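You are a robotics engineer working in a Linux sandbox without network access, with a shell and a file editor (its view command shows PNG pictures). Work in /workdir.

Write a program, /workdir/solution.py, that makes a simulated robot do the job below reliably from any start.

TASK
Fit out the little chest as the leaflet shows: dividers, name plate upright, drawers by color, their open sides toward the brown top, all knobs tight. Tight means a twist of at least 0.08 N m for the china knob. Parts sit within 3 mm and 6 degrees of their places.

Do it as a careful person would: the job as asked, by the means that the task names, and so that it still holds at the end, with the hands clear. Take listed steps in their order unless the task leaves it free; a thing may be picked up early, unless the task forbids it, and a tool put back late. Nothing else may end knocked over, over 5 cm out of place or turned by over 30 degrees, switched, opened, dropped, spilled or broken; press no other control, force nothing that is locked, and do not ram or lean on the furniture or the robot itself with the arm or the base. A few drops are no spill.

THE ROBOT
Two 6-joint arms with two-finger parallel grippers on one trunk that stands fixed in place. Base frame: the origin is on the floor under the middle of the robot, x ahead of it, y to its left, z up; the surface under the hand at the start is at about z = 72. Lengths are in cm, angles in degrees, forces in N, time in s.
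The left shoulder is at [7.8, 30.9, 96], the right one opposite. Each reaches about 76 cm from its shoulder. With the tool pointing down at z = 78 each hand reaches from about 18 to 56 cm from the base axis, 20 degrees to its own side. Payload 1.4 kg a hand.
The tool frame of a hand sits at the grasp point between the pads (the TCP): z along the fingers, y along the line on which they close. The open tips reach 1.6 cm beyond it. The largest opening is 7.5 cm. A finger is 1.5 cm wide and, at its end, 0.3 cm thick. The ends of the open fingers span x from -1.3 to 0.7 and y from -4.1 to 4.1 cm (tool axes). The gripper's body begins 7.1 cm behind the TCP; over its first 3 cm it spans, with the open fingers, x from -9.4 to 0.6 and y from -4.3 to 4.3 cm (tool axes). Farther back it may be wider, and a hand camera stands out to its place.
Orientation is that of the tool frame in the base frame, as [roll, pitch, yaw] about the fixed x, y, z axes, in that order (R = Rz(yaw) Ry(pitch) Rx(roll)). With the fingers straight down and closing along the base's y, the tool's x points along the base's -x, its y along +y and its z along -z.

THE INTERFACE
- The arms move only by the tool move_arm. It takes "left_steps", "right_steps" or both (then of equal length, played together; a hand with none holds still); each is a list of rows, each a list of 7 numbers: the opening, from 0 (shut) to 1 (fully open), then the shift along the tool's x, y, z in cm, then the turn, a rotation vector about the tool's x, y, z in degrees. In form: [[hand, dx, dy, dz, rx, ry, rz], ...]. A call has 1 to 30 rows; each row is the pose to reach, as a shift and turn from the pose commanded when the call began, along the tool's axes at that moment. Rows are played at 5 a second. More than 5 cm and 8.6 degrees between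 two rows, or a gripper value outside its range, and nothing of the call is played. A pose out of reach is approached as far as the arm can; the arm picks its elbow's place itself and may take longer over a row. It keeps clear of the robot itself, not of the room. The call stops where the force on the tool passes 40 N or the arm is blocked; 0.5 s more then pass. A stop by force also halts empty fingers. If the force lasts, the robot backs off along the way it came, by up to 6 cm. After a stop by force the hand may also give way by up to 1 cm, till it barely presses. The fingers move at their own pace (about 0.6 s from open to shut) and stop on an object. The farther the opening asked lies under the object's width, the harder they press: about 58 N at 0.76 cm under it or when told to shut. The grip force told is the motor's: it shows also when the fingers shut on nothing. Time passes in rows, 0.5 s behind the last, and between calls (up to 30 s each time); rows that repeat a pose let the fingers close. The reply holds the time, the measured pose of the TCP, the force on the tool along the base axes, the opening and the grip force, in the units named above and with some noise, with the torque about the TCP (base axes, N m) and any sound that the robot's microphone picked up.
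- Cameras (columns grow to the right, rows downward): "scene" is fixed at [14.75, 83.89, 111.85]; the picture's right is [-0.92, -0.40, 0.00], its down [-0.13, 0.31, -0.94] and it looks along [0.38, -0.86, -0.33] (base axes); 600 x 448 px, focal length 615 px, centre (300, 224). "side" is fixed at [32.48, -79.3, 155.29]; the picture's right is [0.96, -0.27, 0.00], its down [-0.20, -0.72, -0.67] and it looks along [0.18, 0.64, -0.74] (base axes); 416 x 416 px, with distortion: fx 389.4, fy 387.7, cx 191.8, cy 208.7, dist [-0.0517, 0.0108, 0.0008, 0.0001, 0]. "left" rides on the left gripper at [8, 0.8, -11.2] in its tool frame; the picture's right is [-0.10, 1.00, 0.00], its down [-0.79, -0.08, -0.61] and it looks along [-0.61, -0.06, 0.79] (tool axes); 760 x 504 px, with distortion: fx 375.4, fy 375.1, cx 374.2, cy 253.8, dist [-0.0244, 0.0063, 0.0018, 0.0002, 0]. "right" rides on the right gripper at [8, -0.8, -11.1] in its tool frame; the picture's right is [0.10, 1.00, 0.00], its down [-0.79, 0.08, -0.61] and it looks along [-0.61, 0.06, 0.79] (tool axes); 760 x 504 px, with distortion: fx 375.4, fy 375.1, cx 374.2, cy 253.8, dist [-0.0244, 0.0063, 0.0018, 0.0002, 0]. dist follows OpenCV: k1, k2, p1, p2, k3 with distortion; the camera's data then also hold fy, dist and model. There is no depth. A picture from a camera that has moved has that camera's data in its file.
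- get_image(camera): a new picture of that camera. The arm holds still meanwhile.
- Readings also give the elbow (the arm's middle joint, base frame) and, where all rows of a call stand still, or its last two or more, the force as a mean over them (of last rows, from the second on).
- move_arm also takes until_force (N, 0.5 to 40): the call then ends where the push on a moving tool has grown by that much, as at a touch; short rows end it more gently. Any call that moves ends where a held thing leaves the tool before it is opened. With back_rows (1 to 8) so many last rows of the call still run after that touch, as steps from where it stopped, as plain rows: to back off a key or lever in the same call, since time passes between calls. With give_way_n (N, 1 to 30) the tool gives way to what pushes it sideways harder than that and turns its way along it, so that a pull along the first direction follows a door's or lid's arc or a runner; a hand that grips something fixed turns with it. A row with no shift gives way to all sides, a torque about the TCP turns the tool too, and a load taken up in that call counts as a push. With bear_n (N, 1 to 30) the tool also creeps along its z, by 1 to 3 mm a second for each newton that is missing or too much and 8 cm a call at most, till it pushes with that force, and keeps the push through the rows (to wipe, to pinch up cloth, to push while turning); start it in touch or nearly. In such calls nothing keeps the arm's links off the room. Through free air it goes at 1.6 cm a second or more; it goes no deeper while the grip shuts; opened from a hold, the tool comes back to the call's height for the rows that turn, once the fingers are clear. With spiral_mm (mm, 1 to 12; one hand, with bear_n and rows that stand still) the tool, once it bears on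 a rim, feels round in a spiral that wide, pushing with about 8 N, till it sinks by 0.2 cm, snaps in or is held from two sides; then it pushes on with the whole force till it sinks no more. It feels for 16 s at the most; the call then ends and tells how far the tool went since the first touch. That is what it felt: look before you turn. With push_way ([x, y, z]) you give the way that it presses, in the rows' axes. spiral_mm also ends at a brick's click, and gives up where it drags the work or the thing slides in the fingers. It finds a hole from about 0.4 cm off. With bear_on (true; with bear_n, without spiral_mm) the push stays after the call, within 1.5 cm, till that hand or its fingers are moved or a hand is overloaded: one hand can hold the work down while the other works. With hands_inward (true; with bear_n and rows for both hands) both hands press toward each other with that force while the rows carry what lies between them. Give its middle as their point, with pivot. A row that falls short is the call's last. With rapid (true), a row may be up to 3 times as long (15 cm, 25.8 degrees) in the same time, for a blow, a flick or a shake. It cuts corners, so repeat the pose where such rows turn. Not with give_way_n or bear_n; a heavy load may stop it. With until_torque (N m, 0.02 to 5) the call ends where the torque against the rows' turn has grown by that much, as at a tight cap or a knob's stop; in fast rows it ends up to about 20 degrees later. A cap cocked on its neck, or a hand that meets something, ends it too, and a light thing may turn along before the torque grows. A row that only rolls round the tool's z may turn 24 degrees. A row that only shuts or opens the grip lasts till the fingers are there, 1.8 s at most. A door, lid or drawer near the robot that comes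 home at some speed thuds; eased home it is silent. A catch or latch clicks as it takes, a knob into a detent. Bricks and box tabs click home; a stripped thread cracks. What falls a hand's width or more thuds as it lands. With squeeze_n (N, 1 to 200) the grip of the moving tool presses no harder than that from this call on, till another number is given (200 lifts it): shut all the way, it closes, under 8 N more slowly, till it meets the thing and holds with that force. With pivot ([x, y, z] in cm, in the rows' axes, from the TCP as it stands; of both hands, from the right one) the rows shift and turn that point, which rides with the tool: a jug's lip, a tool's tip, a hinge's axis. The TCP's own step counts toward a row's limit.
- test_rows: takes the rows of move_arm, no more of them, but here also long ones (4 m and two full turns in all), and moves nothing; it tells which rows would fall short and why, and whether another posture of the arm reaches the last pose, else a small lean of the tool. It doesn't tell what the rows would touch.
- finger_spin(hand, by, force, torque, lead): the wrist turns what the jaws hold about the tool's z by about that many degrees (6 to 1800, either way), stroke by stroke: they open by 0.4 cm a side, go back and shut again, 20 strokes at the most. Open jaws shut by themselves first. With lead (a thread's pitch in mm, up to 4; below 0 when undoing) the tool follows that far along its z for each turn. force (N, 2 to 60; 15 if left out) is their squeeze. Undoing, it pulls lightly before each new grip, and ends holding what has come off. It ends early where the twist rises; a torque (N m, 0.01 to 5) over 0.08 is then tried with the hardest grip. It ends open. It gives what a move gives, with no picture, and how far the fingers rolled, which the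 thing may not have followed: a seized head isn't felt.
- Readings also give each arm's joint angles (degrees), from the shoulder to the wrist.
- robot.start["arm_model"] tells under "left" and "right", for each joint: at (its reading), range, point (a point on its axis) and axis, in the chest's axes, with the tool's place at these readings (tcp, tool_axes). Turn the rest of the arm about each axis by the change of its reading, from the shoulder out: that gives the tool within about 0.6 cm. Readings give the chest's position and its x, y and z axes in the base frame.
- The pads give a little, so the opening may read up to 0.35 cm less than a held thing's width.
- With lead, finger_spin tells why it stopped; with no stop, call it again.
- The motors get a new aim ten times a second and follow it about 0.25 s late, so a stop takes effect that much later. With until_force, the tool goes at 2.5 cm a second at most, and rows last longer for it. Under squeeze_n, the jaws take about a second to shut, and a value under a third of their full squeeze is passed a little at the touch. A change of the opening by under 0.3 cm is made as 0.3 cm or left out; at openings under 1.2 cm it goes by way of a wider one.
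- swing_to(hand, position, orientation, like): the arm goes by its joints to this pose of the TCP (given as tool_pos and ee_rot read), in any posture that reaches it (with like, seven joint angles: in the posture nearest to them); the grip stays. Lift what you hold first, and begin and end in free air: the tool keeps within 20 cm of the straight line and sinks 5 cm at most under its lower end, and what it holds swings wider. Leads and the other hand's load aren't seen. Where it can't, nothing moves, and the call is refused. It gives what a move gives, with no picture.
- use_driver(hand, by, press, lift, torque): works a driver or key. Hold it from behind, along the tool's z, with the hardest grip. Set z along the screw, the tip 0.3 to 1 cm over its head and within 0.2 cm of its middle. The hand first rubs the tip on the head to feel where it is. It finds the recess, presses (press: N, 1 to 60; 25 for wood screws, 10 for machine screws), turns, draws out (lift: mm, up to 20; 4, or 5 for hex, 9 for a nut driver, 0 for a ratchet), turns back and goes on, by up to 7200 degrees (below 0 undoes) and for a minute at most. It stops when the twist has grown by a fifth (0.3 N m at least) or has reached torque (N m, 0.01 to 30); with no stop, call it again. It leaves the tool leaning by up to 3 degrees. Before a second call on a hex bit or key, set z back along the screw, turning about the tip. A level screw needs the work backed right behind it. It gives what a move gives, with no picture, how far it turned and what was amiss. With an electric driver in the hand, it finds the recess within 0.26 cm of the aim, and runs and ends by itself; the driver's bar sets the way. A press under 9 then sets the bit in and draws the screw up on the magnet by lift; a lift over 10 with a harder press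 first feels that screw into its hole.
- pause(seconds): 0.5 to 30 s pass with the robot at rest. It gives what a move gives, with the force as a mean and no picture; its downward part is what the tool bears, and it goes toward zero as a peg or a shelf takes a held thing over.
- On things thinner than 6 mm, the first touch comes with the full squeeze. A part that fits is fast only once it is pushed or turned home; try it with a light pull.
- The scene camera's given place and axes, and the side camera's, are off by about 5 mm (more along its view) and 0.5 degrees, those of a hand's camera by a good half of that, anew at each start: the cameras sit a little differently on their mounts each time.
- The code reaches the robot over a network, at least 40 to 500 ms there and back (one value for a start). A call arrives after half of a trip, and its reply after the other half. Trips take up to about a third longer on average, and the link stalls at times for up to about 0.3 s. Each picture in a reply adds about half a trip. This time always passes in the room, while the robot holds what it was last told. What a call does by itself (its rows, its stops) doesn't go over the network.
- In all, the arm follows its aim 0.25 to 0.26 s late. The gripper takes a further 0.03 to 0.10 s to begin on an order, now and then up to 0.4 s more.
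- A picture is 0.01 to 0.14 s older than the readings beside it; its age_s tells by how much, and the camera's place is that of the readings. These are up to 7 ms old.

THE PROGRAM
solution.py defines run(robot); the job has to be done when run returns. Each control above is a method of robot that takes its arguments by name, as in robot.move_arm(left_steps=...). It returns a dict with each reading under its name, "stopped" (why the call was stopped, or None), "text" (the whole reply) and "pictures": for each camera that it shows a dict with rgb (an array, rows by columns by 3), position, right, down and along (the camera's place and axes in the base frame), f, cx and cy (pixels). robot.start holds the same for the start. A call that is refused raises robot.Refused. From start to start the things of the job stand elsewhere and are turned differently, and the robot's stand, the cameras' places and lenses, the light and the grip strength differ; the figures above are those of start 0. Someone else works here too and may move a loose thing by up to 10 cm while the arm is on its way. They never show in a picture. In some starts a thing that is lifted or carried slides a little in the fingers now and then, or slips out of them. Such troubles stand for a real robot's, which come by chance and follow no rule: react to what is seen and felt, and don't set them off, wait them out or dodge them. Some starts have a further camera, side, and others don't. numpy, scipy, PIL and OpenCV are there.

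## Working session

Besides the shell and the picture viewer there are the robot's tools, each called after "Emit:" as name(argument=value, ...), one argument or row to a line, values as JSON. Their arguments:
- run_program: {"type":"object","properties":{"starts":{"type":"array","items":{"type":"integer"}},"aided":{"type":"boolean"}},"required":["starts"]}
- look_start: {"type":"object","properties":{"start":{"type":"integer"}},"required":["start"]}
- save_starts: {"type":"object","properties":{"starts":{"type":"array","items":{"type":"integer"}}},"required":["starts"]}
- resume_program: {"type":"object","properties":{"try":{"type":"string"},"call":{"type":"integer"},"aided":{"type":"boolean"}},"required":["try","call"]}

Start 0 reads:
time: 0.0
left_tool_pos: [28.54, 43.2, 101.06]
left_ee_rot: [179.2, 0.1, -179.8]
left_force: [-0.2, -0.4, -1.3]
left_torque: [-0.01, -0.02, 0.0]
left_finger_gap: 7.51
left_grip_force: 0.0
left_joint angles: [-25.8, 6.1, 0.0, 91.2, 82.4, 90.7, -25.6]
left_elbow: [10.29, 32.08, 122.31]
right_tool_pos: [29.22, -16.03, 102.04]
right_ee_rot: [179.3, -0.1, -180.0]
right_force: [-0.8, -0.1, 0.0]
right_torque: [0.0, -0.02, -0.02]
right_finger_gap: 7.51
right_grip_force: 0.1
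right_joint angles: [26.5, 8.6, 0.0, 86.1, 85.0, 89.3, 26.5]
right_elbow: [11.29, -27.31, 122.11]
chest position: [-0.0, 0.01, 95.98]
chest axes: [[1.0, 0.0, 0.0], [0.0, 1.0, 0.0], [0.0, 0.0, 1.0]]
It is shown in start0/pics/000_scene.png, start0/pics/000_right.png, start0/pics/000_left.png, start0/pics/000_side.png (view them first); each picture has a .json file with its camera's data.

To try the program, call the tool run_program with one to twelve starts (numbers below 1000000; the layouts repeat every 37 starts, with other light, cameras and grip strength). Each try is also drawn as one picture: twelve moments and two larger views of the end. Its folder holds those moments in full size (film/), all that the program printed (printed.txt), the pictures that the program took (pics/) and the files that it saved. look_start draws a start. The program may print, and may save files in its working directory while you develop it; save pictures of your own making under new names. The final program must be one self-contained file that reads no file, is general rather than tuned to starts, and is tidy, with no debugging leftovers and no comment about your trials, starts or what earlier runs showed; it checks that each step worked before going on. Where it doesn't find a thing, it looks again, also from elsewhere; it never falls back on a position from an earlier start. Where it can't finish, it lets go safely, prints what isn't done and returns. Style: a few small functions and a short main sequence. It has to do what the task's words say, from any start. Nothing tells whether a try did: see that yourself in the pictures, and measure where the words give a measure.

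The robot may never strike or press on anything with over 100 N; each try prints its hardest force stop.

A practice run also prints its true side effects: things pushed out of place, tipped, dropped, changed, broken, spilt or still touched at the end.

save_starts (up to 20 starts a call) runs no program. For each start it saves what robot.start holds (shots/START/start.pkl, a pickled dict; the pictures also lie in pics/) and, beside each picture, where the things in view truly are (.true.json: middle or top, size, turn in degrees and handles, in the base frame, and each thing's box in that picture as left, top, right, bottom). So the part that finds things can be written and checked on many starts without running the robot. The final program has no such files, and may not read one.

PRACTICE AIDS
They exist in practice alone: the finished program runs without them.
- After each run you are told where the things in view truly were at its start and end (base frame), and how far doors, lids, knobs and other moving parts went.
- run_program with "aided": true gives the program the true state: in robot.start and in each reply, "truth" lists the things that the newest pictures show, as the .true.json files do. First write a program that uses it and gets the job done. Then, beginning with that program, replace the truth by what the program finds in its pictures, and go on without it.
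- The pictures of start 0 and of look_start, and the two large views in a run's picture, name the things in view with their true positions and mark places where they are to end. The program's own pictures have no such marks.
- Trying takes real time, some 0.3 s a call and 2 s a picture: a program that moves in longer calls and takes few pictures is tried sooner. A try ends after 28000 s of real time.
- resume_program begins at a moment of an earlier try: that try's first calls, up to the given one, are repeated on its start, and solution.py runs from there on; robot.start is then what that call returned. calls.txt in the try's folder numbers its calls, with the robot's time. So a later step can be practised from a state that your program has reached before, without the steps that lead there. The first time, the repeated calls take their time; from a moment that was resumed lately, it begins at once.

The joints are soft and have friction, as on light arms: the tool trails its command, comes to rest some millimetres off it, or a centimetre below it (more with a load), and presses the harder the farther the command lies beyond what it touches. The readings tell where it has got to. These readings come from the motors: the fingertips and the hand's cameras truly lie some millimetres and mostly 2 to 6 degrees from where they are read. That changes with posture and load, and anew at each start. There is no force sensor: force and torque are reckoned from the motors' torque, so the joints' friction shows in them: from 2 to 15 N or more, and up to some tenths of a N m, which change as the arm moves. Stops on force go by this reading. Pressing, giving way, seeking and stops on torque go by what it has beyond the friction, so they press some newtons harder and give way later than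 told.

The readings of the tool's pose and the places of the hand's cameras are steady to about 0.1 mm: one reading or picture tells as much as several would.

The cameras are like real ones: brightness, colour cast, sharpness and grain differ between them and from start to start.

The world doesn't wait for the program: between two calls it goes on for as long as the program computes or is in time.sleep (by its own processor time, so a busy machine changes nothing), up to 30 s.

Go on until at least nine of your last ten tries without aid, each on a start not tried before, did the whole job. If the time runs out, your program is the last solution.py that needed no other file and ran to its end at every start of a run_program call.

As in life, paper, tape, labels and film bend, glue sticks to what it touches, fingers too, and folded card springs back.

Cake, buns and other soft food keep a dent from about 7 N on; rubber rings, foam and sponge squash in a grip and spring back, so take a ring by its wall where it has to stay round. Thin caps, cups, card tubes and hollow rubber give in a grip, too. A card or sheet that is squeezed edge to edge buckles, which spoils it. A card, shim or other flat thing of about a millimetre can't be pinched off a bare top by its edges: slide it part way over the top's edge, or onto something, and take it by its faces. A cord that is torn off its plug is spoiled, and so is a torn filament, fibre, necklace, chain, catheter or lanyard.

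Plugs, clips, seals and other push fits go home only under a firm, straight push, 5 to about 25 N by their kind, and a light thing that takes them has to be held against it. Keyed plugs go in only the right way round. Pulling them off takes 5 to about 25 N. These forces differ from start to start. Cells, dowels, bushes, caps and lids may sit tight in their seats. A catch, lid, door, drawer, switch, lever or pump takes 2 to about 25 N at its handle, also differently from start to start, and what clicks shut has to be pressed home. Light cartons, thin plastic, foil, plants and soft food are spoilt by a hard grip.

```bash
cd /workdir; ls -laR . | head -60; for f in start0/pics/*.json; do echo $f; cat $f; echo; done; nproc; free -g; python3 -V; pip list 2>/dev/null
```

```text
.:
total 16
drwxr-xr-x  4 agent agent 4096 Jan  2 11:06 .
drwxr-xr-x 22 root  root  4096 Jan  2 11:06 ..
drwxr-xr-x  2 agent agent 4096 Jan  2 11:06 pics
drwxr-xr-x  3 agent agent 4096 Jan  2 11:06 start0

./pics:
total 8
drwxr-xr-x 2 agent agent 4096 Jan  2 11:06 .
drwxr-xr-x 4 agent agent 4096 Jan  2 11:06 ..

./start0:
total 12
drwxr-xr-x 3 agent agent 4096 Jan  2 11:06 .
drwxr-xr-x 4 agent agent 4096 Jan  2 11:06 ..
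drwxr-xr-x 2 agent agent 4096 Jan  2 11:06 pics

./start0/pics:
total 1768
drwxr-xr-x 2 agent agent   4096 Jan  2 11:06 .
drwxr-xr-x 3 agent agent   4096 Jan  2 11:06 ..
-rw-r--r-- 1 agent agent    273 Jan  1  1970 000_left.json
-rw-r--r-- 1 agent agent 576073 Jan  1  1970 000_left.png
-rw-r--r-- 1 agent agent    275 Jan  1  1970 000_right.json
-rw-r--r-- 1 agent agent 505153 Jan  1  1970 000_right.png
-rw-r--r-- 1 agent agent    197 Jan  1  1970 000_scene.json
-rw-r--r-- 1 agent agent 415119 Jan  1  1970 000_scene.png
-rw-r--r-- 1 agent agent    273 Jan  1  1970 000_side.json
-rw-r--r-- 1 agent agent 279360 Jan  1  1970 000_side.png
start0/pics/000_left.json
{"position": [20.52, 43.75, 112.14], "right": [0.0934, 0.9955, 0.0143], "down": [0.7861, -0.0825, 0.6125], "along": [0.6109, -0.046, -0.7903], "f": 375.4, "cx": 374.2, "cy": 253.8, "fy": 375.1, "dist": [-0.0244, 0.0063, 0.0018, 0.0002, 0], "model": "radial", "age_s": 0.02}
start0/pics/000_right.json
{"position": [21.24, -16.95, 113.25], "right": [-0.0976, 0.9952, 0.0128], "down": [0.7874, 0.0694, 0.6126], "along": [0.6088, 0.0698, -0.7902], "f": 375.4, "cx": 374.2, "cy": 253.8, "fy": 375.1, "dist": [-0.0244, 0.0063, 0.0018, 0.0002, 0], "model": "radial", "age_s": 0.029}
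start0/pics/000_scene.json
{"position": [14.75, 83.89, 111.85], "right": [-0.9151, -0.4031, 0.0], "down": [-0.1348, 0.3059, -0.9425], "along": [0.3799, -0.8625, -0.3343], "f": 615.4, "cx": 300.0, "cy": 224.0, "age_s": 0.026}
start0/pics/000_side.json
{"position": [32.48, -79.3, 155.29], "right": [0.9625, -0.2714, 0.0], "down": [-0.202, -0.7165, -0.6677], "along": [0.1812, 0.6426, -0.7445], "f": 389.4, "cx": 191.8, "cy": 208.7, "fy": 387.7, "dist": [-0.0517, 0.0108, 0.0008, 0.0001, 0], "model": "radial", "age_s": 0.049}
2
               total        used        free      shared  buff/cache   available
Mem:               3           0           3           0           0           3
Swap:              0           0           0
Python 3.13.15
```

View /workdir/start0/pics/000_scene.png

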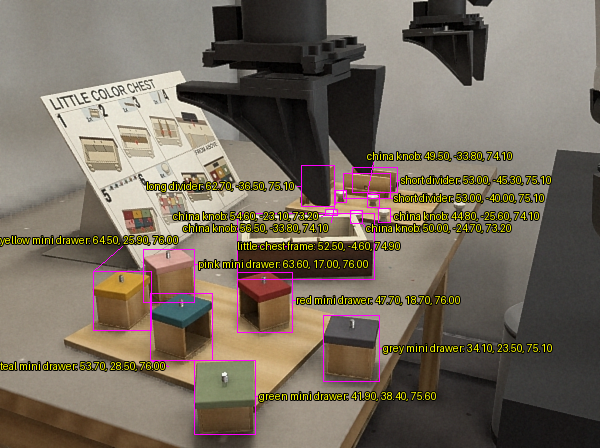

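View /workdir/start0/pics/000_right.png

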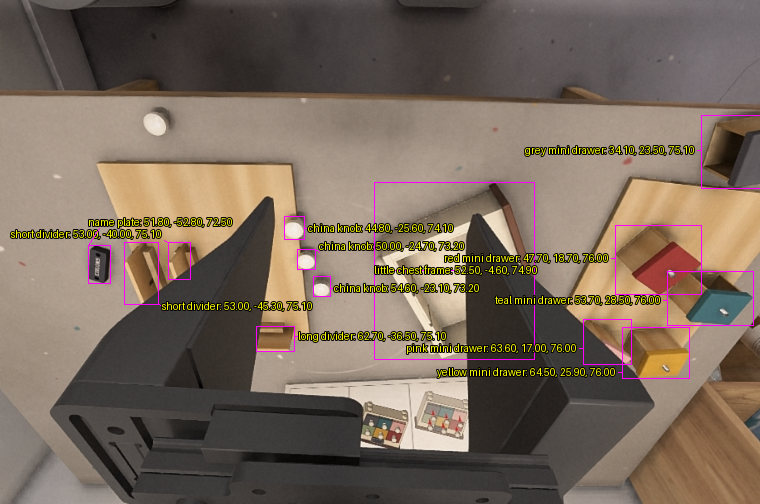

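View /workdir/start0/pics/000_left.png

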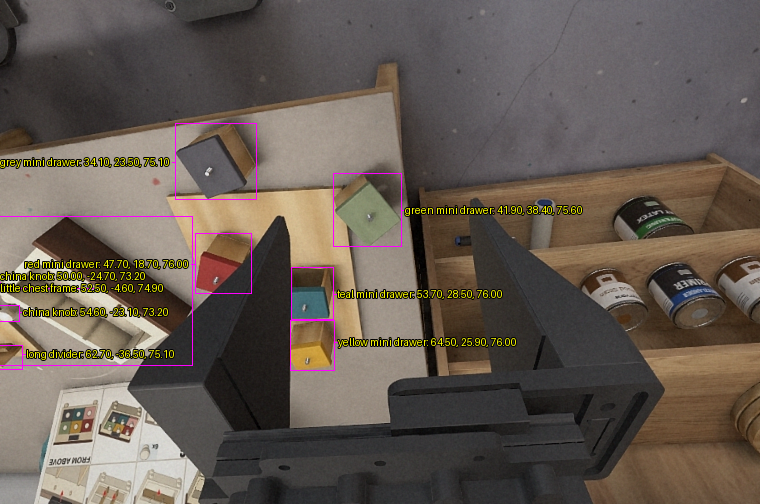

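View /workdir/start0/pics/000_side.png

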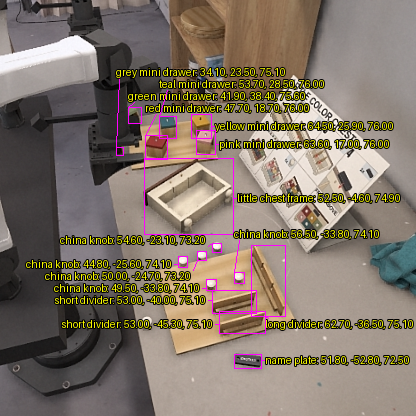

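Emit:
save_starts(
  starts=[0,1,2,3,4,5,6,7,8,9,10,11,12,13,14,15,16,17,18,19],
)

```text
shots/0: start.pkl, pics/000_scene.true.json, pics/000_right.true.json, pics/000_left.true.json, pics/000_side.true.json
shots/1: start.pkl, pics/000_scene.true.json, pics/000_right.true.json, pics/000_left.true.json, pics/000_side.true.json
shots/2: start.pkl, pics/000_scene.true.json, pics/000_right.true.json, pics/000_left.true.json, pics/000_side.true.json
shots/3: start.pkl, pics/000_scene.true.json, pics/000_right.true.json, pics/000_left.true.json, pics/000_side.true.json
shots/4: start.pkl, pics/000_scene.true.json, pics/000_right.true.json, pics/000_left.true.json, pics/000_side.true.json
shots/5: start.pkl, pics/000_scene.true.json, pics/000_right.true.json, pics/000_left.true.json, pics/000_side.true.json
shots/6: start.pkl, pics/000_scene.true.json, pics/000_right.true.json, pics/000_left.true.json, pics/000_side.true.json
shots/7: start.pkl, pics/000_scene.true.json, pics/000_right.true.json, pics/000_left.true.json, pics/000_side.true.json
shots/8: start.pkl, pics/000_scene.true.json, pics/000_right.true.json, pics/000_left.true.json, pics/000_side.true.json
shots/9: start.pkl, pics/000_scene.true.json, pics/000_right.true.json, pics/000_left.true.json, pics/000_side.true.json
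shots/10: start.pkl, pics/000_scene.true.json, pics/000_right.true.json, pics/000_left.true.json, pics/000_side.true.json
shots/11: start.pkl, pics/000_scene.true.json, pics/000_right.true.json, pics/000_left.true.json, pics/000_side.true.json
shots/12: start.pkl, pics/000_scene.true.json, pics/000_right.true.json, pics/000_left.true.json, pics/000_side.true.json
shots/13: start.pkl, pics/000_scene.true.json, pics/000_right.true.json, pics/000_left.true.json, pics/000_side.true.json
shots/14: start.pkl, pics/000_scene.true.json, pics/000_right.true.json, pics/000_left.true.json, pics/000_side.true.json
shots/15: start.pkl, pics/000_scene.true.json, pics/000_right.true.json, pics/000_left.true.json, pics/000_side.true.json
shots/16: start.pkl, pics/000_scene.true.json, pics/000_right.true.json, pics/000_left.true.json, pics/000_side.true.json
shots/17: start.pkl, pics/000_scene.true.json, pics/000_right.true.json, pics/000_left.true.json, pics/000_side.true.json
shots/18: start.pkl, pics/000_scene.true.json, pics/000_right.true.json, pics/000_left.true.json, pics/000_side.true.json
shots/19: start.pkl, pics/000_scene.true.json, pics/000_right.true.json, pics/000_left.true.json, pics/000_side.true.json
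```

```bash
cd /workdir; ls -R shots | head -40; python3 -c "
import numpy, scipy, cv2, PIL; print(numpy.__version__, scipy.__version__, cv2.__version__, PIL.__version__)"; python3 -c "import matplotlib" ; python3 -c "import sklearn"; python3 -c "import torch"; which gcc g++ cc
```

```text
shots:
0
1
10
11
12
13
14
15
16
17
18
19
2
3
4
5
6
7
8
9

shots/0:
pics
start.pkl

shots/0/pics:
000_left.json
000_left.png
000_left.true.json
000_right.json
000_right.png
000_right.true.json
000_scene.json
000_scene.png
000_scene.true.json
000_side.json
000_side.png
000_side.true.json

2.3.5 1.16.1 4.12.0 12.3.0Traceback (most recent call last):
  File "<string>", line 1, in <module>
    import matplotlib
ModuleNotFoundError: No module named 'matplotlib'
Traceback (most recent call last):
  File "<string>", line 1, in <module>
    import sklearn
ModuleNotFoundError: No module named 'sklearn'
Traceback (most recent call last):
  File "<string>", line 1, in <module>
    import torch
ModuleNotFoundError: No module named 'torch'
which: no gcc in (/usr/local/sbin:/usr/local/bin:/usr/sbin:/usr/bin:/sbin:/bin)
which: no g++ in (/usr/local/sbin:/usr/local/bin:/usr/sbin:/usr/bin:/sbin:/bin)
which: no cc in (/usr/local/sbin:/usr/local/bin:/usr/sbin:/usr/bin:/sbin:/bin)
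```

```bash
cd /workdir; cat shots/0/pics/000_side.true.json; echo; cat shots/0/pics/000_scene.true.json; echo; python3 -c "
import pickle
s=pickle.load(open('shots/0/start.pkl','rb'))
for k,v in s.items():
    if k=='pictures':
        for c,p in v.items(): print(c,{a:(b.shape if hasattr(b,'shape') else b) for a,b in p.items()})
    else: print(k,repr(v))
"
```

```text
{"time_s": 0.0, "things": [{"name": "little chest frame", "centre": [52.5, -4.6, 74.9], "size": [20.8, 16.8, 5.8], "yaw": 28.0, "tilt": 0, "foot_top_z": [72.0, 77.8], "box": [144, 158, 233, 234]}, {"name": "long divider", "centre": [62.7, -36.5, 75.1], "size": [17.7, 0.5, 4.4], "yaw": -90.0, "tilt": 0, "foot_top_z": [72.9, 77.3], "box": [251, 245, 285, 316]}, {"name": "short divider", "centre": [53.0, -40.0, 75.1], "size": [10.2, 0.5, 4.4], "yaw": 0.0, "tilt": 0, "foot_top_z": [72.9, 77.3], "box": [212, 290, 256, 313]}, {"name": "short divider", "centre": [53.0, -45.3, 75.1], "size": [10.2, 0.5, 4.4], "yaw": 0.0, "tilt": 0, "foot_top_z": [72.9, 77.3], "box": [219, 311, 265, 333]}, {"name": "name plate", "centre": [51.8, -52.8, 72.5], "size": [5.4, 2.0, 1.0], "yaw": 156.0, "tilt": 0, "foot_top_z": [72.0, 73.0], "box": [234, 354, 261, 368]}, {"name": "red mini drawer", "centre": [47.7, 18.7, 76.0], "size": [5.7, 4.9, 6.2], "yaw": -32.0, "tilt": 0, "foot_top_z": [72.9, 79.1], "box": [145, 135, 167, 159]}, {"name": "yellow mini drawer", "centre": [64.5, 25.9, 76.0], "size": [5.7, 4.9, 6.2], "yaw": -84.0, "tilt": 0, "foot_top_z": [72.9, 79.1], "box": [191, 114, 211, 138]}, {"name": "green mini drawer", "centre": [41.9, 38.4, 75.6], "size": [5.7, 4.9, 6.2], "yaw": -151.0, "tilt": 17, "foot_top_z": [71.9, 79.3], "box": [128, 107, 141, 123]}, {"name": "pink mini drawer", "centre": [63.6, 17.0, 76.0], "size": [5.7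, 4.9, 6.2], "yaw": -122.0, "tilt": 0, "foot_top_z": [72.9, 79.1], "box": [196, 130, 215, 154]}, {"name": "teal mini drawer", "centre": [53.7, 28.5, 76.0], "size": [5.7, 4.9, 6.2], "yaw": 85.0, "tilt": 0, "foot_top_z": [72.9, 79.1], "box": [159, 116, 176, 138]}, {"name": "grey mini drawer", "centre": [34.1, 23.5, 75.1], "size": [5.7, 4.9, 6.2], "yaw": -169.0, "tilt": 0, "foot_top_z": [72.0, 78.2], "box": [116, 147, 123, 155]}, {"name": "china knob", "centre": [54.6, -23.1, 73.2], "size": [2.3, 2.2, 2.4], "yaw": -81.0, "tilt": 0, "foot_top_z": [72.0, 74.4], "box": [212, 243, 221, 252]}, {"name": "china knob", "centre": [56.5, -33.8, 74.1], "size": [2.3, 2.2, 2.4], "yaw": 0.0, "tilt": 0, "foot_top_z": [72.9, 75.3], "box": [234, 272, 244, 283]}, {"name": "china knob", "centre": [50.0, -24.7, 73.2], "size": [2.3, 2.2, 2.4], "yaw": 148.0, "tilt": 0, "foot_top_z": [72.0, 74.4], "box": [197, 251, 206, 260]}, {"name": "china knob", "centre": [49.5, -33.8, 74.1], "size": [2.3, 2.2, 2.4], "yaw": 0.0, "tilt": 0, "foot_top_z": [72.9, 75.3], "box": [206, 279, 216, 290]}, {"name": "china knob", "centre": [44.8, -25.6, 74.1], "size": [2.3, 2.2, 2.4], "yaw": 166.0, "tilt": 0, "foot_top_z": [72.9, 75.3], "box": [178, 256, 187, 267]}]}
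{"time_s": 0.0, "things": [{"name": "little chest frame", "centre": [52.5, -4.6, 74.9], "size": [20.8, 16.8, 5.8], "yaw": 28.0, "tilt": 0, "foot_top_z": [72.0, 77.8], "box": [237, 213, 374, 279]}, {"name": "long divider", "centre": [62.7, -36.5, 75.1], "size": [17.7, 0.5, 4.4], "yaw": -90.0, "tilt": 0, "foot_top_z": [72.9, 77.3], "box": [301, 165, 334, 206]}, {"name": "short divider", "centre": [53.0, -40.0, 75.1], "size": [10.2, 0.5, 4.4], "yaw": 0.0, "tilt": 0, "foot_top_z": [72.9, 77.3], "box": [343, 173, 390, 198]}, {"name": "short divider", "centre": [53.0, -45.3, 75.1], "size": [10.2, 0.5, 4.4], "yaw": 0.0, "tilt": 0, "foot_top_z": [72.9, 77.3], "box": [352, 167, 397, 192]}, {"name": "name plate", "centre": [51.8, -52.8, 72.5], "size": [5.4, 2.0, 1.0], "yaw": 156.0, "tilt": 0, "foot_top_z": [72.0, 73.0]}, {"name": "red mini drawer", "centre": [47.7, 18.7, 76.0], "size": [5.7, 4.9, 6.2], "yaw": -32.0, "tilt": 0, "foot_top_z": [72.9, 79.1], "box": [237, 272, 292, 332]}, {"name": "yellow mini drawer", "centre": [64.5, 25.9, 76.0], "size": [5.7, 4.9, 6.2], "yaw": -84.0, "tilt": 0, "foot_top_z": [72.9, 79.1], "box": [93, 271, 151, 330]}, {"name": "green mini drawer", "centre": [41.9, 38.4, 75.6], "size": [5.7, 4.9, 6.2], "yaw": -151.0, "tilt": 17, "foot_top_z": [71.9, 79.3], "box": [194, 360, 255, 434]}, {"name": "pink mini drawer", "centre": [63.6, 17.0, 76.0], "size": [5.7, 4.9, 6.2], "yaw": -122.0, "tilt": 0, "foot_top_z": [72.9, 79.1], "box": [143, 249, 194, 302]}, {"name": "teal mini drawer", "centre": [53.7, 28.5, 76.0], "size": [5.7, 4.9, 6.2], "yaw": 85.0, "tilt": 0, "foot_top_z": [72.9, 79.1], "box": [150, 293, 212, 360]}, {"name": "grey mini drawer", "centre": [34.1, 23.5, 75.1], "size": [5.7, 4.9, 6.2], "yaw": -169.0, "tilt": 0, "foot_top_z": [72.0, 78.2], "box":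 [323, 315, 379, 381]}, {"name": "china knob", "centre": [54.6, -23.1, 73.2], "size": [2.3, 2.2, 2.4], "yaw": -81.0, "tilt": 0, "foot_top_z": [72.0, 74.4], "box": [325, 209, 337, 215]}, {"name": "china knob", "centre": [56.5, -33.8, 74.1], "size": [2.3, 2.2, 2.4], "yaw": 0.0, "tilt": 0, "foot_top_z": [72.9, 75.3], "box": [335, 190, 346, 202]}, {"name": "china knob", "centre": [50.0, -24.7, 73.2], "size": [2.3, 2.2, 2.4], "yaw": 148.0, "tilt": 0, "foot_top_z": [72.0, 74.4], "box": [350, 210, 362, 223]}, {"name": "china knob", "centre": [49.5, -33.8, 74.1], "size": [2.3, 2.2, 2.4], "yaw": 0.0, "tilt": 0, "foot_top_z": [72.9, 75.3], "box": [367, 194, 379, 207]}, {"name": "china knob", "centre": [44.8, -25.6, 74.1], "size": [2.3, 2.2, 2.4], "yaw": 166.0, "tilt": 0, "foot_top_z": [72.9, 75.3], "box": [378, 208, 390, 222]}]}
stopped None
text 'time: 0.0\nleft_tool_pos: [28.54, 43.2, 101.06]\nleft_ee_rot: [179.2, 0.1, -179.8]\nleft_force: [-0.2, -0.4, -1.3]\nleft_torque: [-0.01, -0.02, 0.0]\nleft_finger_gap: 7.51\nleft_grip_force: 0.0\nleft_joint angles: [-25.8, 6.1, 0.0, 91.2, 82.4, 90.7, -25.6]\nleft_elbow: [10.29, 32.08, 122.31]\nright_tool_pos: [29.22, -16.03, 102.04]\nright_ee_rot: [179.3, -0.1, -180.0]\nright_force: [-0.8, -0.1, 0.0]\nright_torque: [0.0, -0.02, -0.02]\nright_finger_gap: 7.51\nright_grip_force: 0.1\nright_joint angles: [26.5, 8.6, 0.0, 86.1, 85.0, 89.3, 26.5]\nright_elbow: [11.29, -27.31, 122.11]\nchest position: [-0.0, 0.01, 95.98]\nchest axes: [[1.0, 0.0, 0.0], [0.0, 1.0, 0.0], [0.0, 0.0, 1.0]]'
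time 0.0
left_tool_pos [28.54, 43.2, 101.06]
left_ee_rot [179.2, 0.1, -179.8]
left_force [-0.2, -0.4, -1.3]
left_torque [-0.01, -0.02, 0.0]
left_finger_gap 7.51
left_grip_force 0.0
left_joint angles [-25.8, 6.1, 0.0, 91.2, 82.4, 90.7, -25.6]
left_elbow [10.29, 32.08, 122.31]
right_tool_pos [29.22, -16.03, 102.04]
right_ee_rot [179.3, -0.1, -180.0]
right_force [-0.8, -0.1, 0.0]
right_torque [0.0, -0.02, -0.02]
right_finger_gap 7.51
right_grip_force 0.1
right_joint angles [26.5, 8.6, 0.0, 86.1, 85.0, 89.3, 26.5]
right_elbow [11.29, -27.31, 122.11]
chest position [-0.0, 0.01, 95.98]
chest axes [[1.0, 0.0, 0.0], [0.0, 1.0, 0.0], [0.0, 0.0, 1.0]]
scene {'position': (3,), 'right': (3,), 'down': (3,), 'along': (3,), 'f': 615.4, 'cx': 300.0, 'cy': 224.0, 'age_s': 0.026, 'rgb': (448, 600, 3)}
right {'position': (3,), 'right': (3,), 'down': (3,), 'along': (3,), 'f': 375.4, 'cx': 374.2, 'cy': 253.8, 'fy': 375.1, 'dist': (5,), 'model': 'radial', 'age_s': 0.029, 'rgb': (504, 760, 3)}
left {'position': (3,), 'right': (3,), 'down': (3,), 'along': (3,), 'f': 375.4, 'cx': 374.2, 'cy': 253.8, 'fy': 375.1, 'dist': (5,), 'model': 'radial', 'age_s': 0.02, 'rgb': (504, 760, 3)}
side {'position': (3,), 'right': (3,), 'down': (3,), 'along': (3,), 'f': 389.4, 'cx': 191.8, 'cy': 208.7, 'fy': 387.7, 'dist': (5,), 'model': 'radial', 'age_s': 0.049, 'rgb': (416, 416, 3)}
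arm_model {'left': {'at': [-25.78, 6.07, 0.0, 91.16, 82.38, 90.66, -25.58], 'range': [[-148.0, 173.0], [-88.0, 118.0], [0.0, 0.0], [2.0, 175.0], [-88.0, 88.0], [2.0, 178.0], [-118.0, 118.0]], 'point': [[6.0, 30.0, -4.09], [7.8, 30.87, 0.0], [7.8, 30.87, 0.0], [10.32, 32.08, 26.25], [32.88, 42.98, 29.12], [36.48, 44.72, 21.74], [32.93, 43.05, 18.19]], 'axis': [[0.0, 0.0, -1.0], [-0.4349, 0.9005, 0.0], [0.0, 0.0, 0.0], [-0.4349, 0.9005, 0.0], [-0.4349, 0.9005, 0.0], [0.9005, 0.4349, 0.0067], [-0.0011, -0.0133, 0.9999]], 'slides': [False, False, False, False, False, False, False], 'tcp': [28.55, 43.21, 5.08], 'tool_axes': [[-1.0, -0.0036, -0.0011], [-0.0036, 0.9999, 0.0133], [0.0011, 0.0133, -0.9999]]}, 'right': {'at': [26.47, 8.59, 0.0, 86.15, 85.02, 89.34, 26.47], 'range': [[-148.0, 173.0], [-88.0, 118.0], [0.0, 0.0], [2.0, 175.0], [-88.0, 88.0], [2.0, 178.0], [-118.0, 118.0]], 'point': [[6.0, -30.0, -4.09], [7.79, -29.11, 0.0], [7.79, -29.11, 0.0], [11.32, -27.35, 26.1], [33.62, -16.25, 30.06], [37.19, -14.48, 22.68], [33.64, -16.19, 19.13]], 'axis': [[0.0, 0.0, 1.0], [-0.4457, 0.8952, 0.0], [0.0, 0.0, 0.0], [-0.4457, 0.8952, 0.0], [-0.4457, 0.8952, 0.0], [-0.8952, -0.4457, -0.0042], [-0.0014, 0.0121, -0.9999]], 'slides': [False, False, False, False, False, False, False], 'tcp': [29.23, -16.03, 6.04], 'tool_axes': [[-1.0, 0.0, 0.0014], [0.0, 0.9999, 0.0121], [-0.0014, 0.0121, -0.9999]]}}
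```

```bash
cd /workdir; mkdir -p v; python3 -c "
from PIL import Image
for cam in ['scene','side','left','right']:
    ims=[Image.open(f'shots/{i}/pics/000_{cam}.png').convert('RGB') for i in range(20)]
    print(cam,[im.size for im in ims])
    w,h=(500,375) if cam!='side' else (400,400)
    M=Image.new('RGB',(w*4,h*3))
    for i in range(12):
        M.paste(ims[i].resize((w,h)),((i%4)*w,(i//4)*h))
    M.save(f'v/m_{cam}.png')
"
```

```text
scene [(600, 448), (600, 448), (600, 448), (600, 448), (600, 448), (600, 448), (600, 448), (600, 448), (600, 448), (600, 448), (600, 448), (600, 448), (600, 448), (600, 448), (600, 448), (600, 448), (600, 448), (600, 448), (600, 448), (600, 448)]
side [(416, 416), (416, 416), (416, 416), (416, 416), (416, 416), (416, 416), (416, 416), (416, 416), (416, 416), (416, 416), (416, 416), (416, 416), (416, 416), (416, 416), (416, 416), (416, 416), (416, 416), (416, 416), (416, 416), (416, 416)]
left [(760, 504), (760, 504), (760, 504), (760, 504), (760, 504), (760, 504), (760, 504), (760, 504), (760, 504), (760, 504), (760, 504), (760, 504), (760, 504), (760, 504), (760, 504), (760, 504), (760, 504), (760, 504), (760, 504), (760, 504)]
right [(760, 504), (760, 504), (760, 504), (760, 504), (760, 504), (760, 504), (760, 504), (760, 504), (760, 504), (760, 504), (760, 504), (760, 504), (760, 504), (760, 504), (760, 504), (760, 504), (760, 504), (760, 504), (760, 504), (760, 504)]
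```

View /workdir/v/m_scene.png

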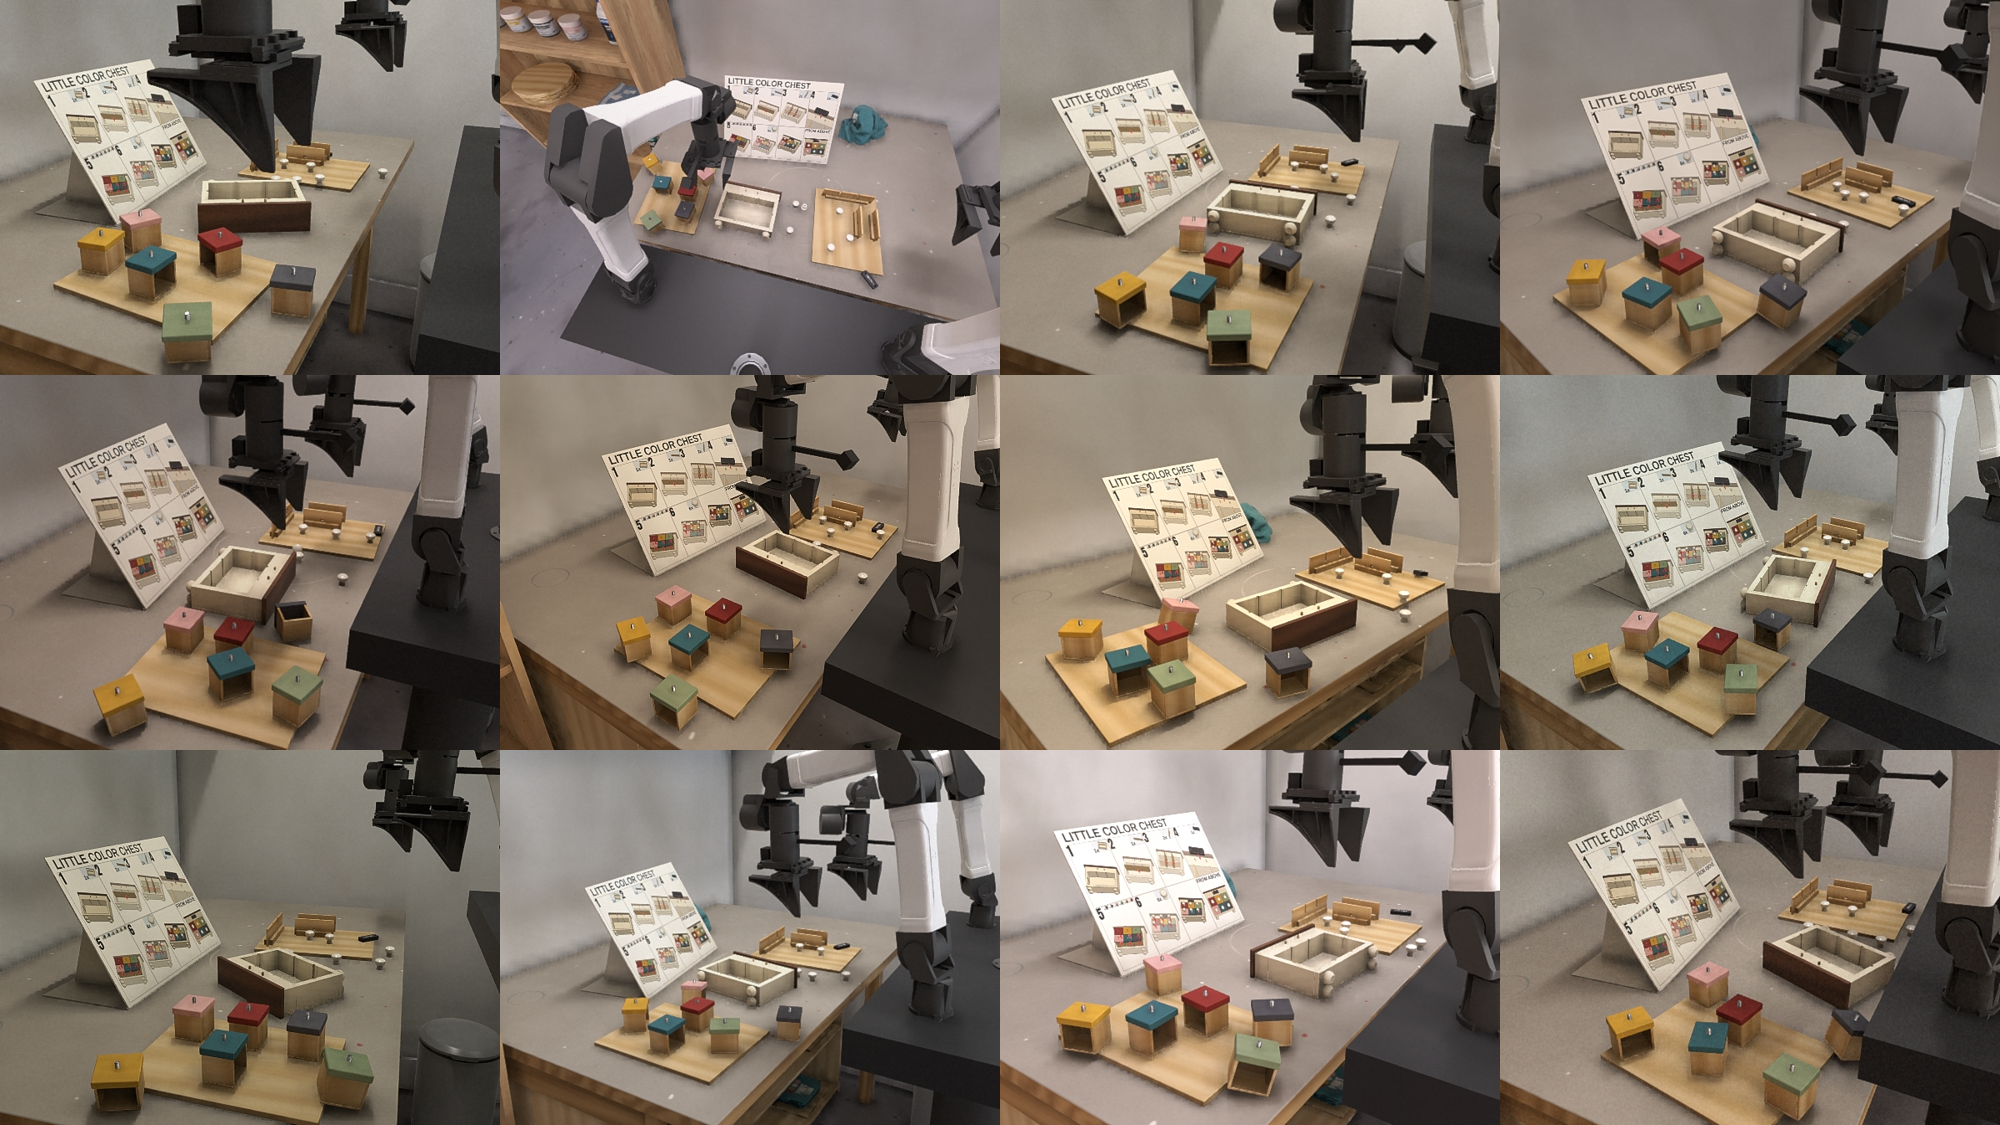

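View /workdir/v/m_side.png

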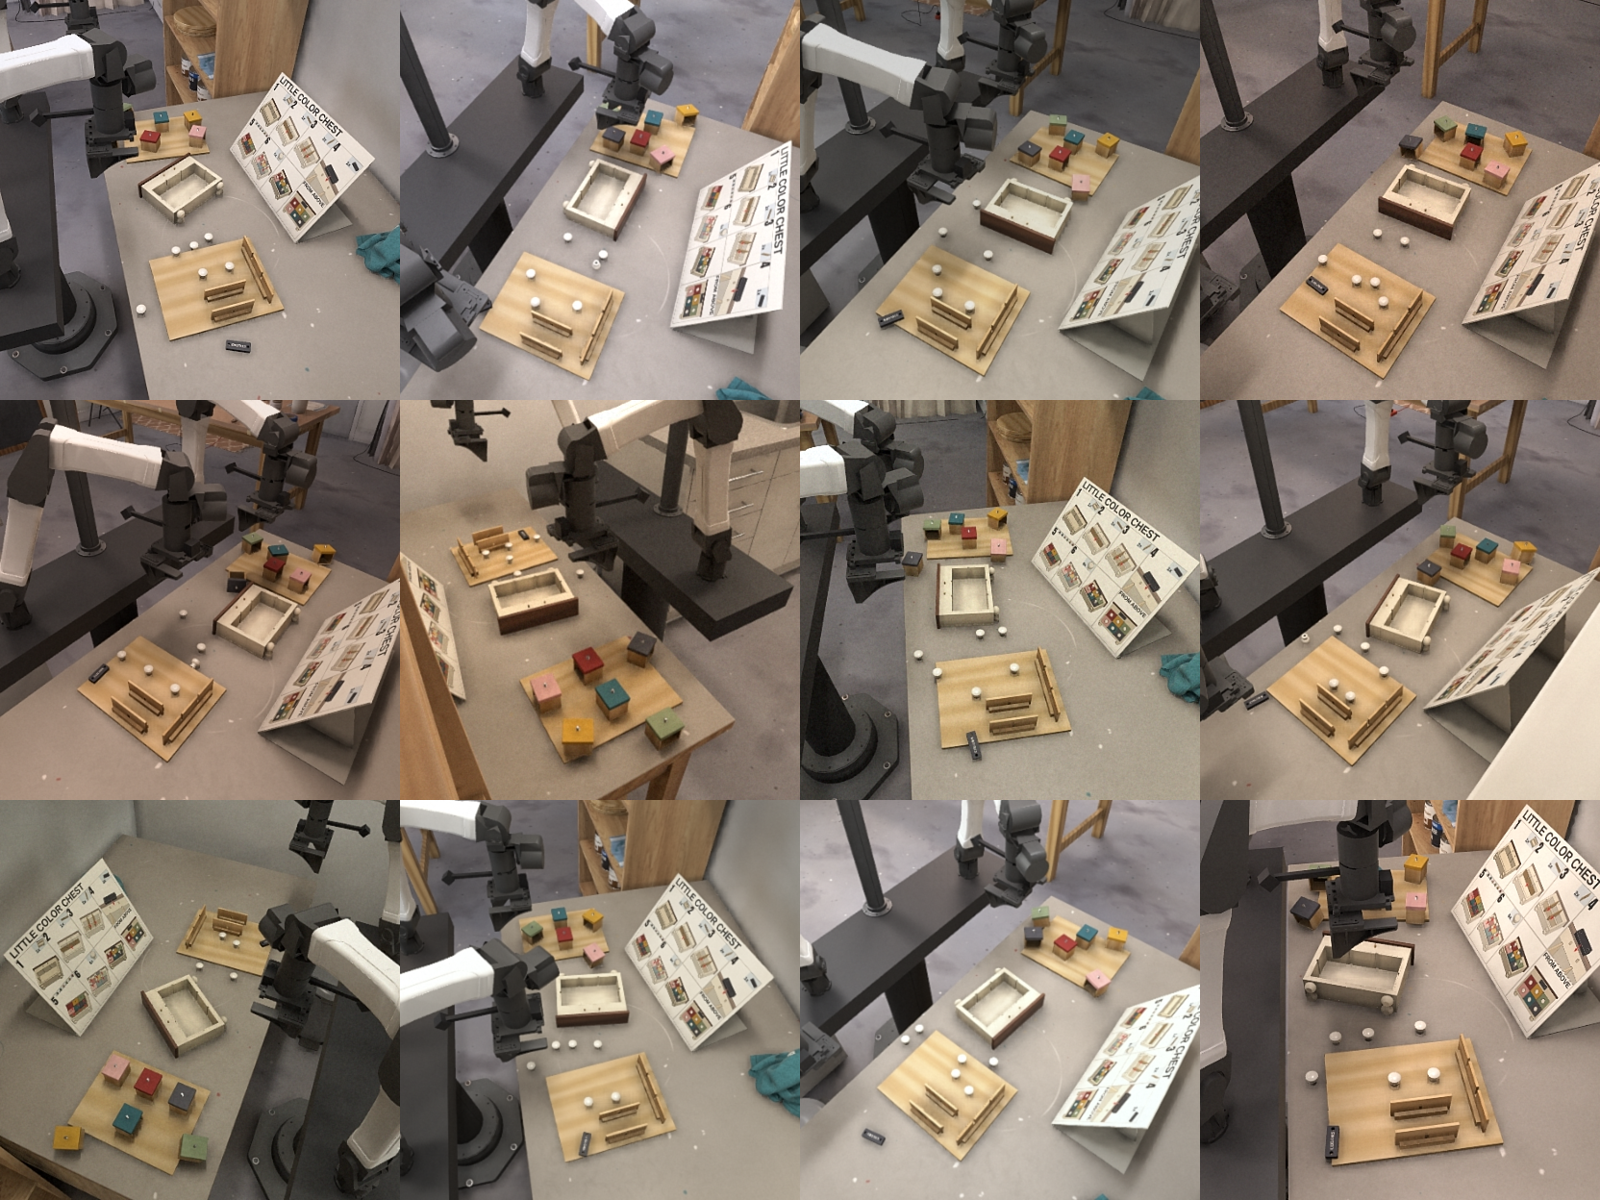

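View /workdir/v/m_right.png

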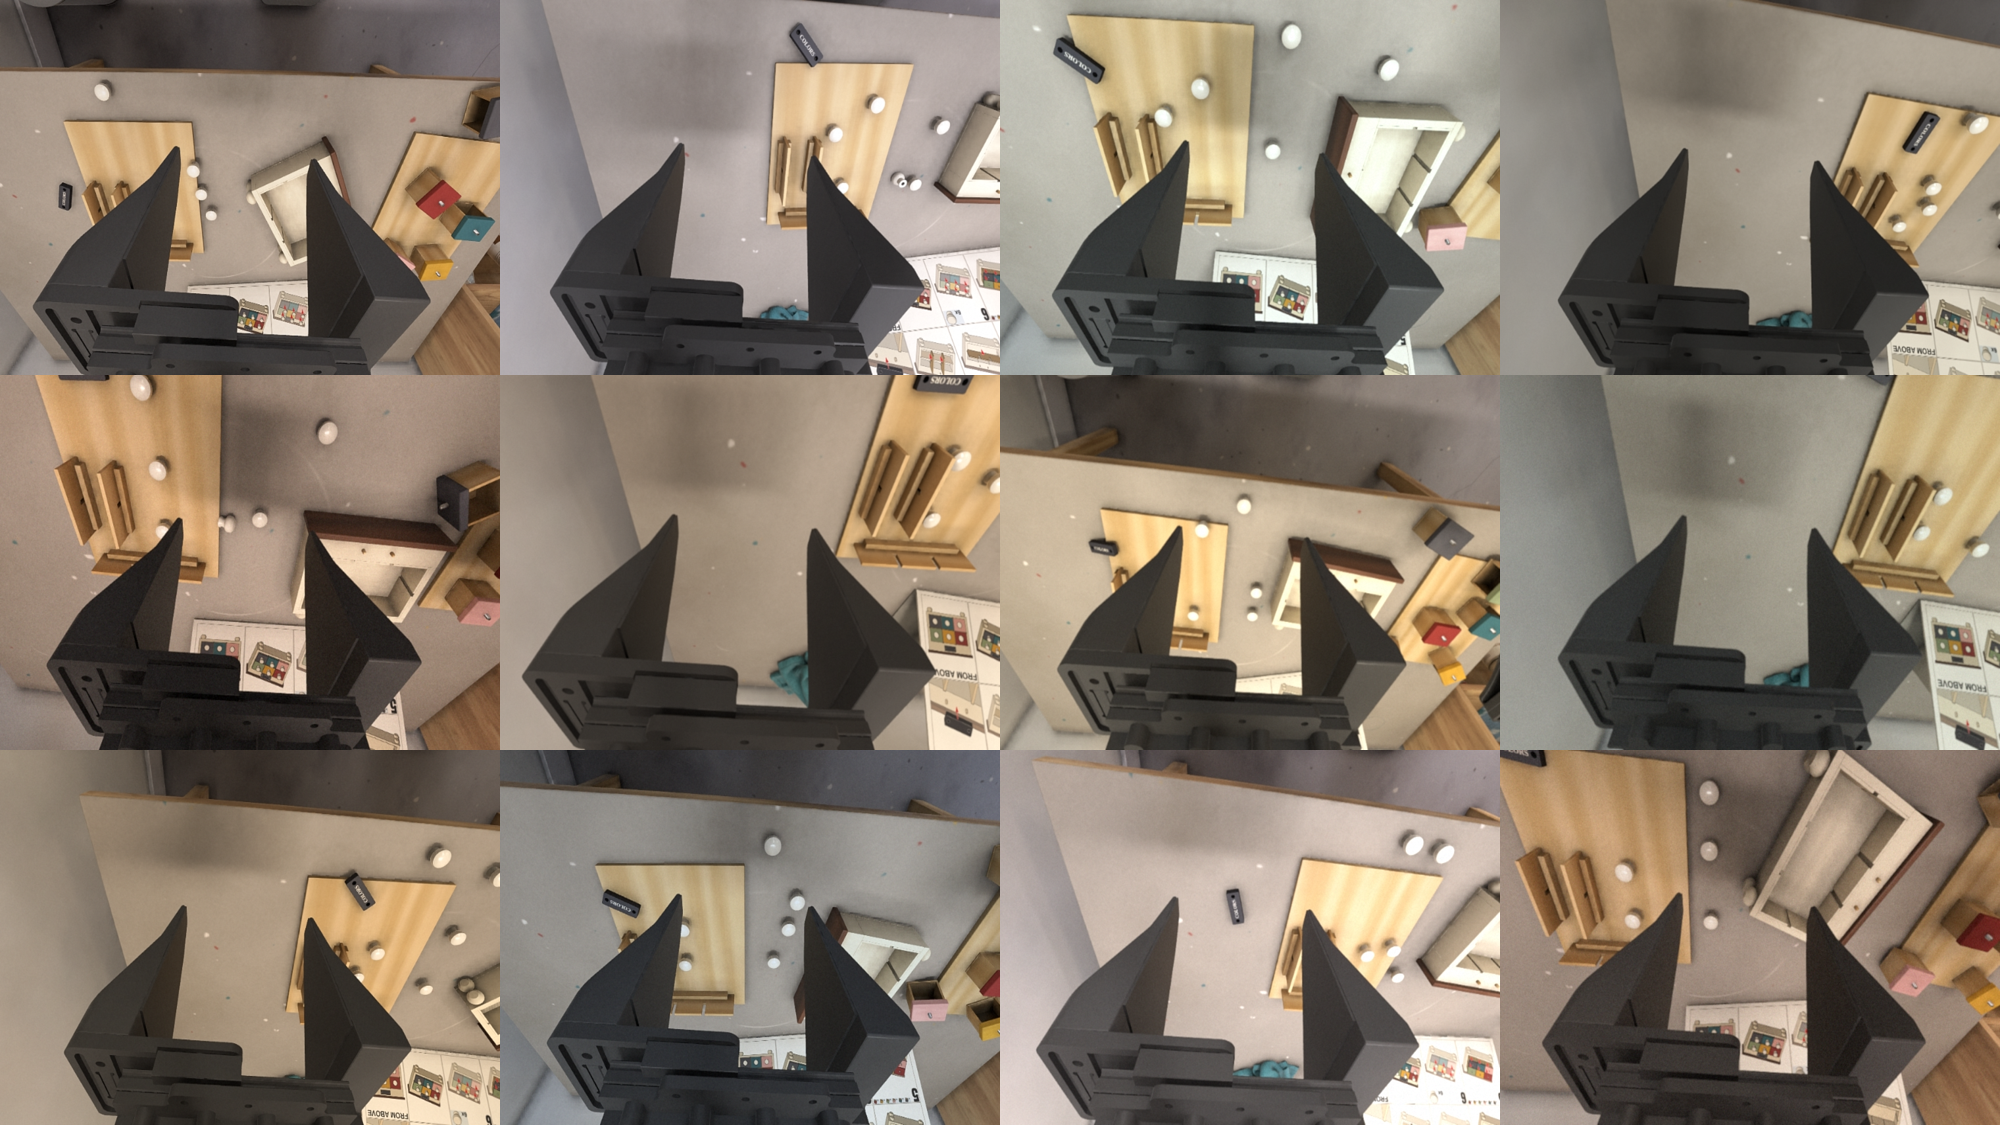

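Emit:
save_starts(
  starts=[20,21,22,23,24,25,26,27,28,29,30,31,32,33,34,35,36],
)

```text
shots/20: start.pkl, pics/000_scene.true.json, pics/000_right.true.json, pics/000_left.true.json, pics/000_side.true.json
shots/21: start.pkl, pics/000_scene.true.json, pics/000_right.true.json, pics/000_left.true.json, pics/000_side.true.json
shots/22: start.pkl, pics/000_scene.true.json, pics/000_right.true.json, pics/000_left.true.json, pics/000_side.true.json
shots/23: start.pkl, pics/000_scene.true.json, pics/000_right.true.json, pics/000_left.true.json, pics/000_side.true.json
shots/24: start.pkl, pics/000_scene.true.json, pics/000_right.true.json, pics/000_left.true.json, pics/000_side.true.json
shots/25: start.pkl, pics/000_scene.true.json, pics/000_right.true.json, pics/000_left.true.json, pics/000_side.true.json
shots/26: start.pkl, pics/000_scene.true.json, pics/000_right.true.json, pics/000_left.true.json, pics/000_side.true.json
shots/27: start.pkl, pics/000_scene.true.json, pics/000_right.true.json, pics/000_left.true.json, pics/000_side.true.json
shots/28: start.pkl, pics/000_scene.true.json, pics/000_right.true.json, pics/000_left.true.json, pics/000_side.true.json
shots/29: start.pkl, pics/000_scene.true.json, pics/000_right.true.json, pics/000_left.true.json, pics/000_side.true.json
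shots/30: start.pkl, pics/000_scene.true.json, pics/000_right.true.json, pics/000_left.true.json, pics/000_side.true.json
shots/31: start.pkl, pics/000_scene.true.json, pics/000_right.true.json, pics/000_left.true.json, pics/000_side.true.json
shots/32: start.pkl, pics/000_scene.true.json, pics/000_right.true.json, pics/000_left.true.json, pics/000_side.true.json
shots/33: start.pkl, pics/000_scene.true.json, pics/000_right.true.json, pics/000_left.true.json, pics/000_side.true.json
shots/34: start.pkl, pics/000_scene.true.json, pics/000_right.true.json, pics/000_left.true.json, pics/000_side.true.json
shots/35: start.pkl, pics/000_scene.true.json, pics/000_right.true.json, pics/000_left.true.json, pics/000_side.true.json
shots/36: start.pkl, pics/000_scene.true.json, pics/000_right.true.json, pics/000_left.true.json, pics/000_side.true.json
```

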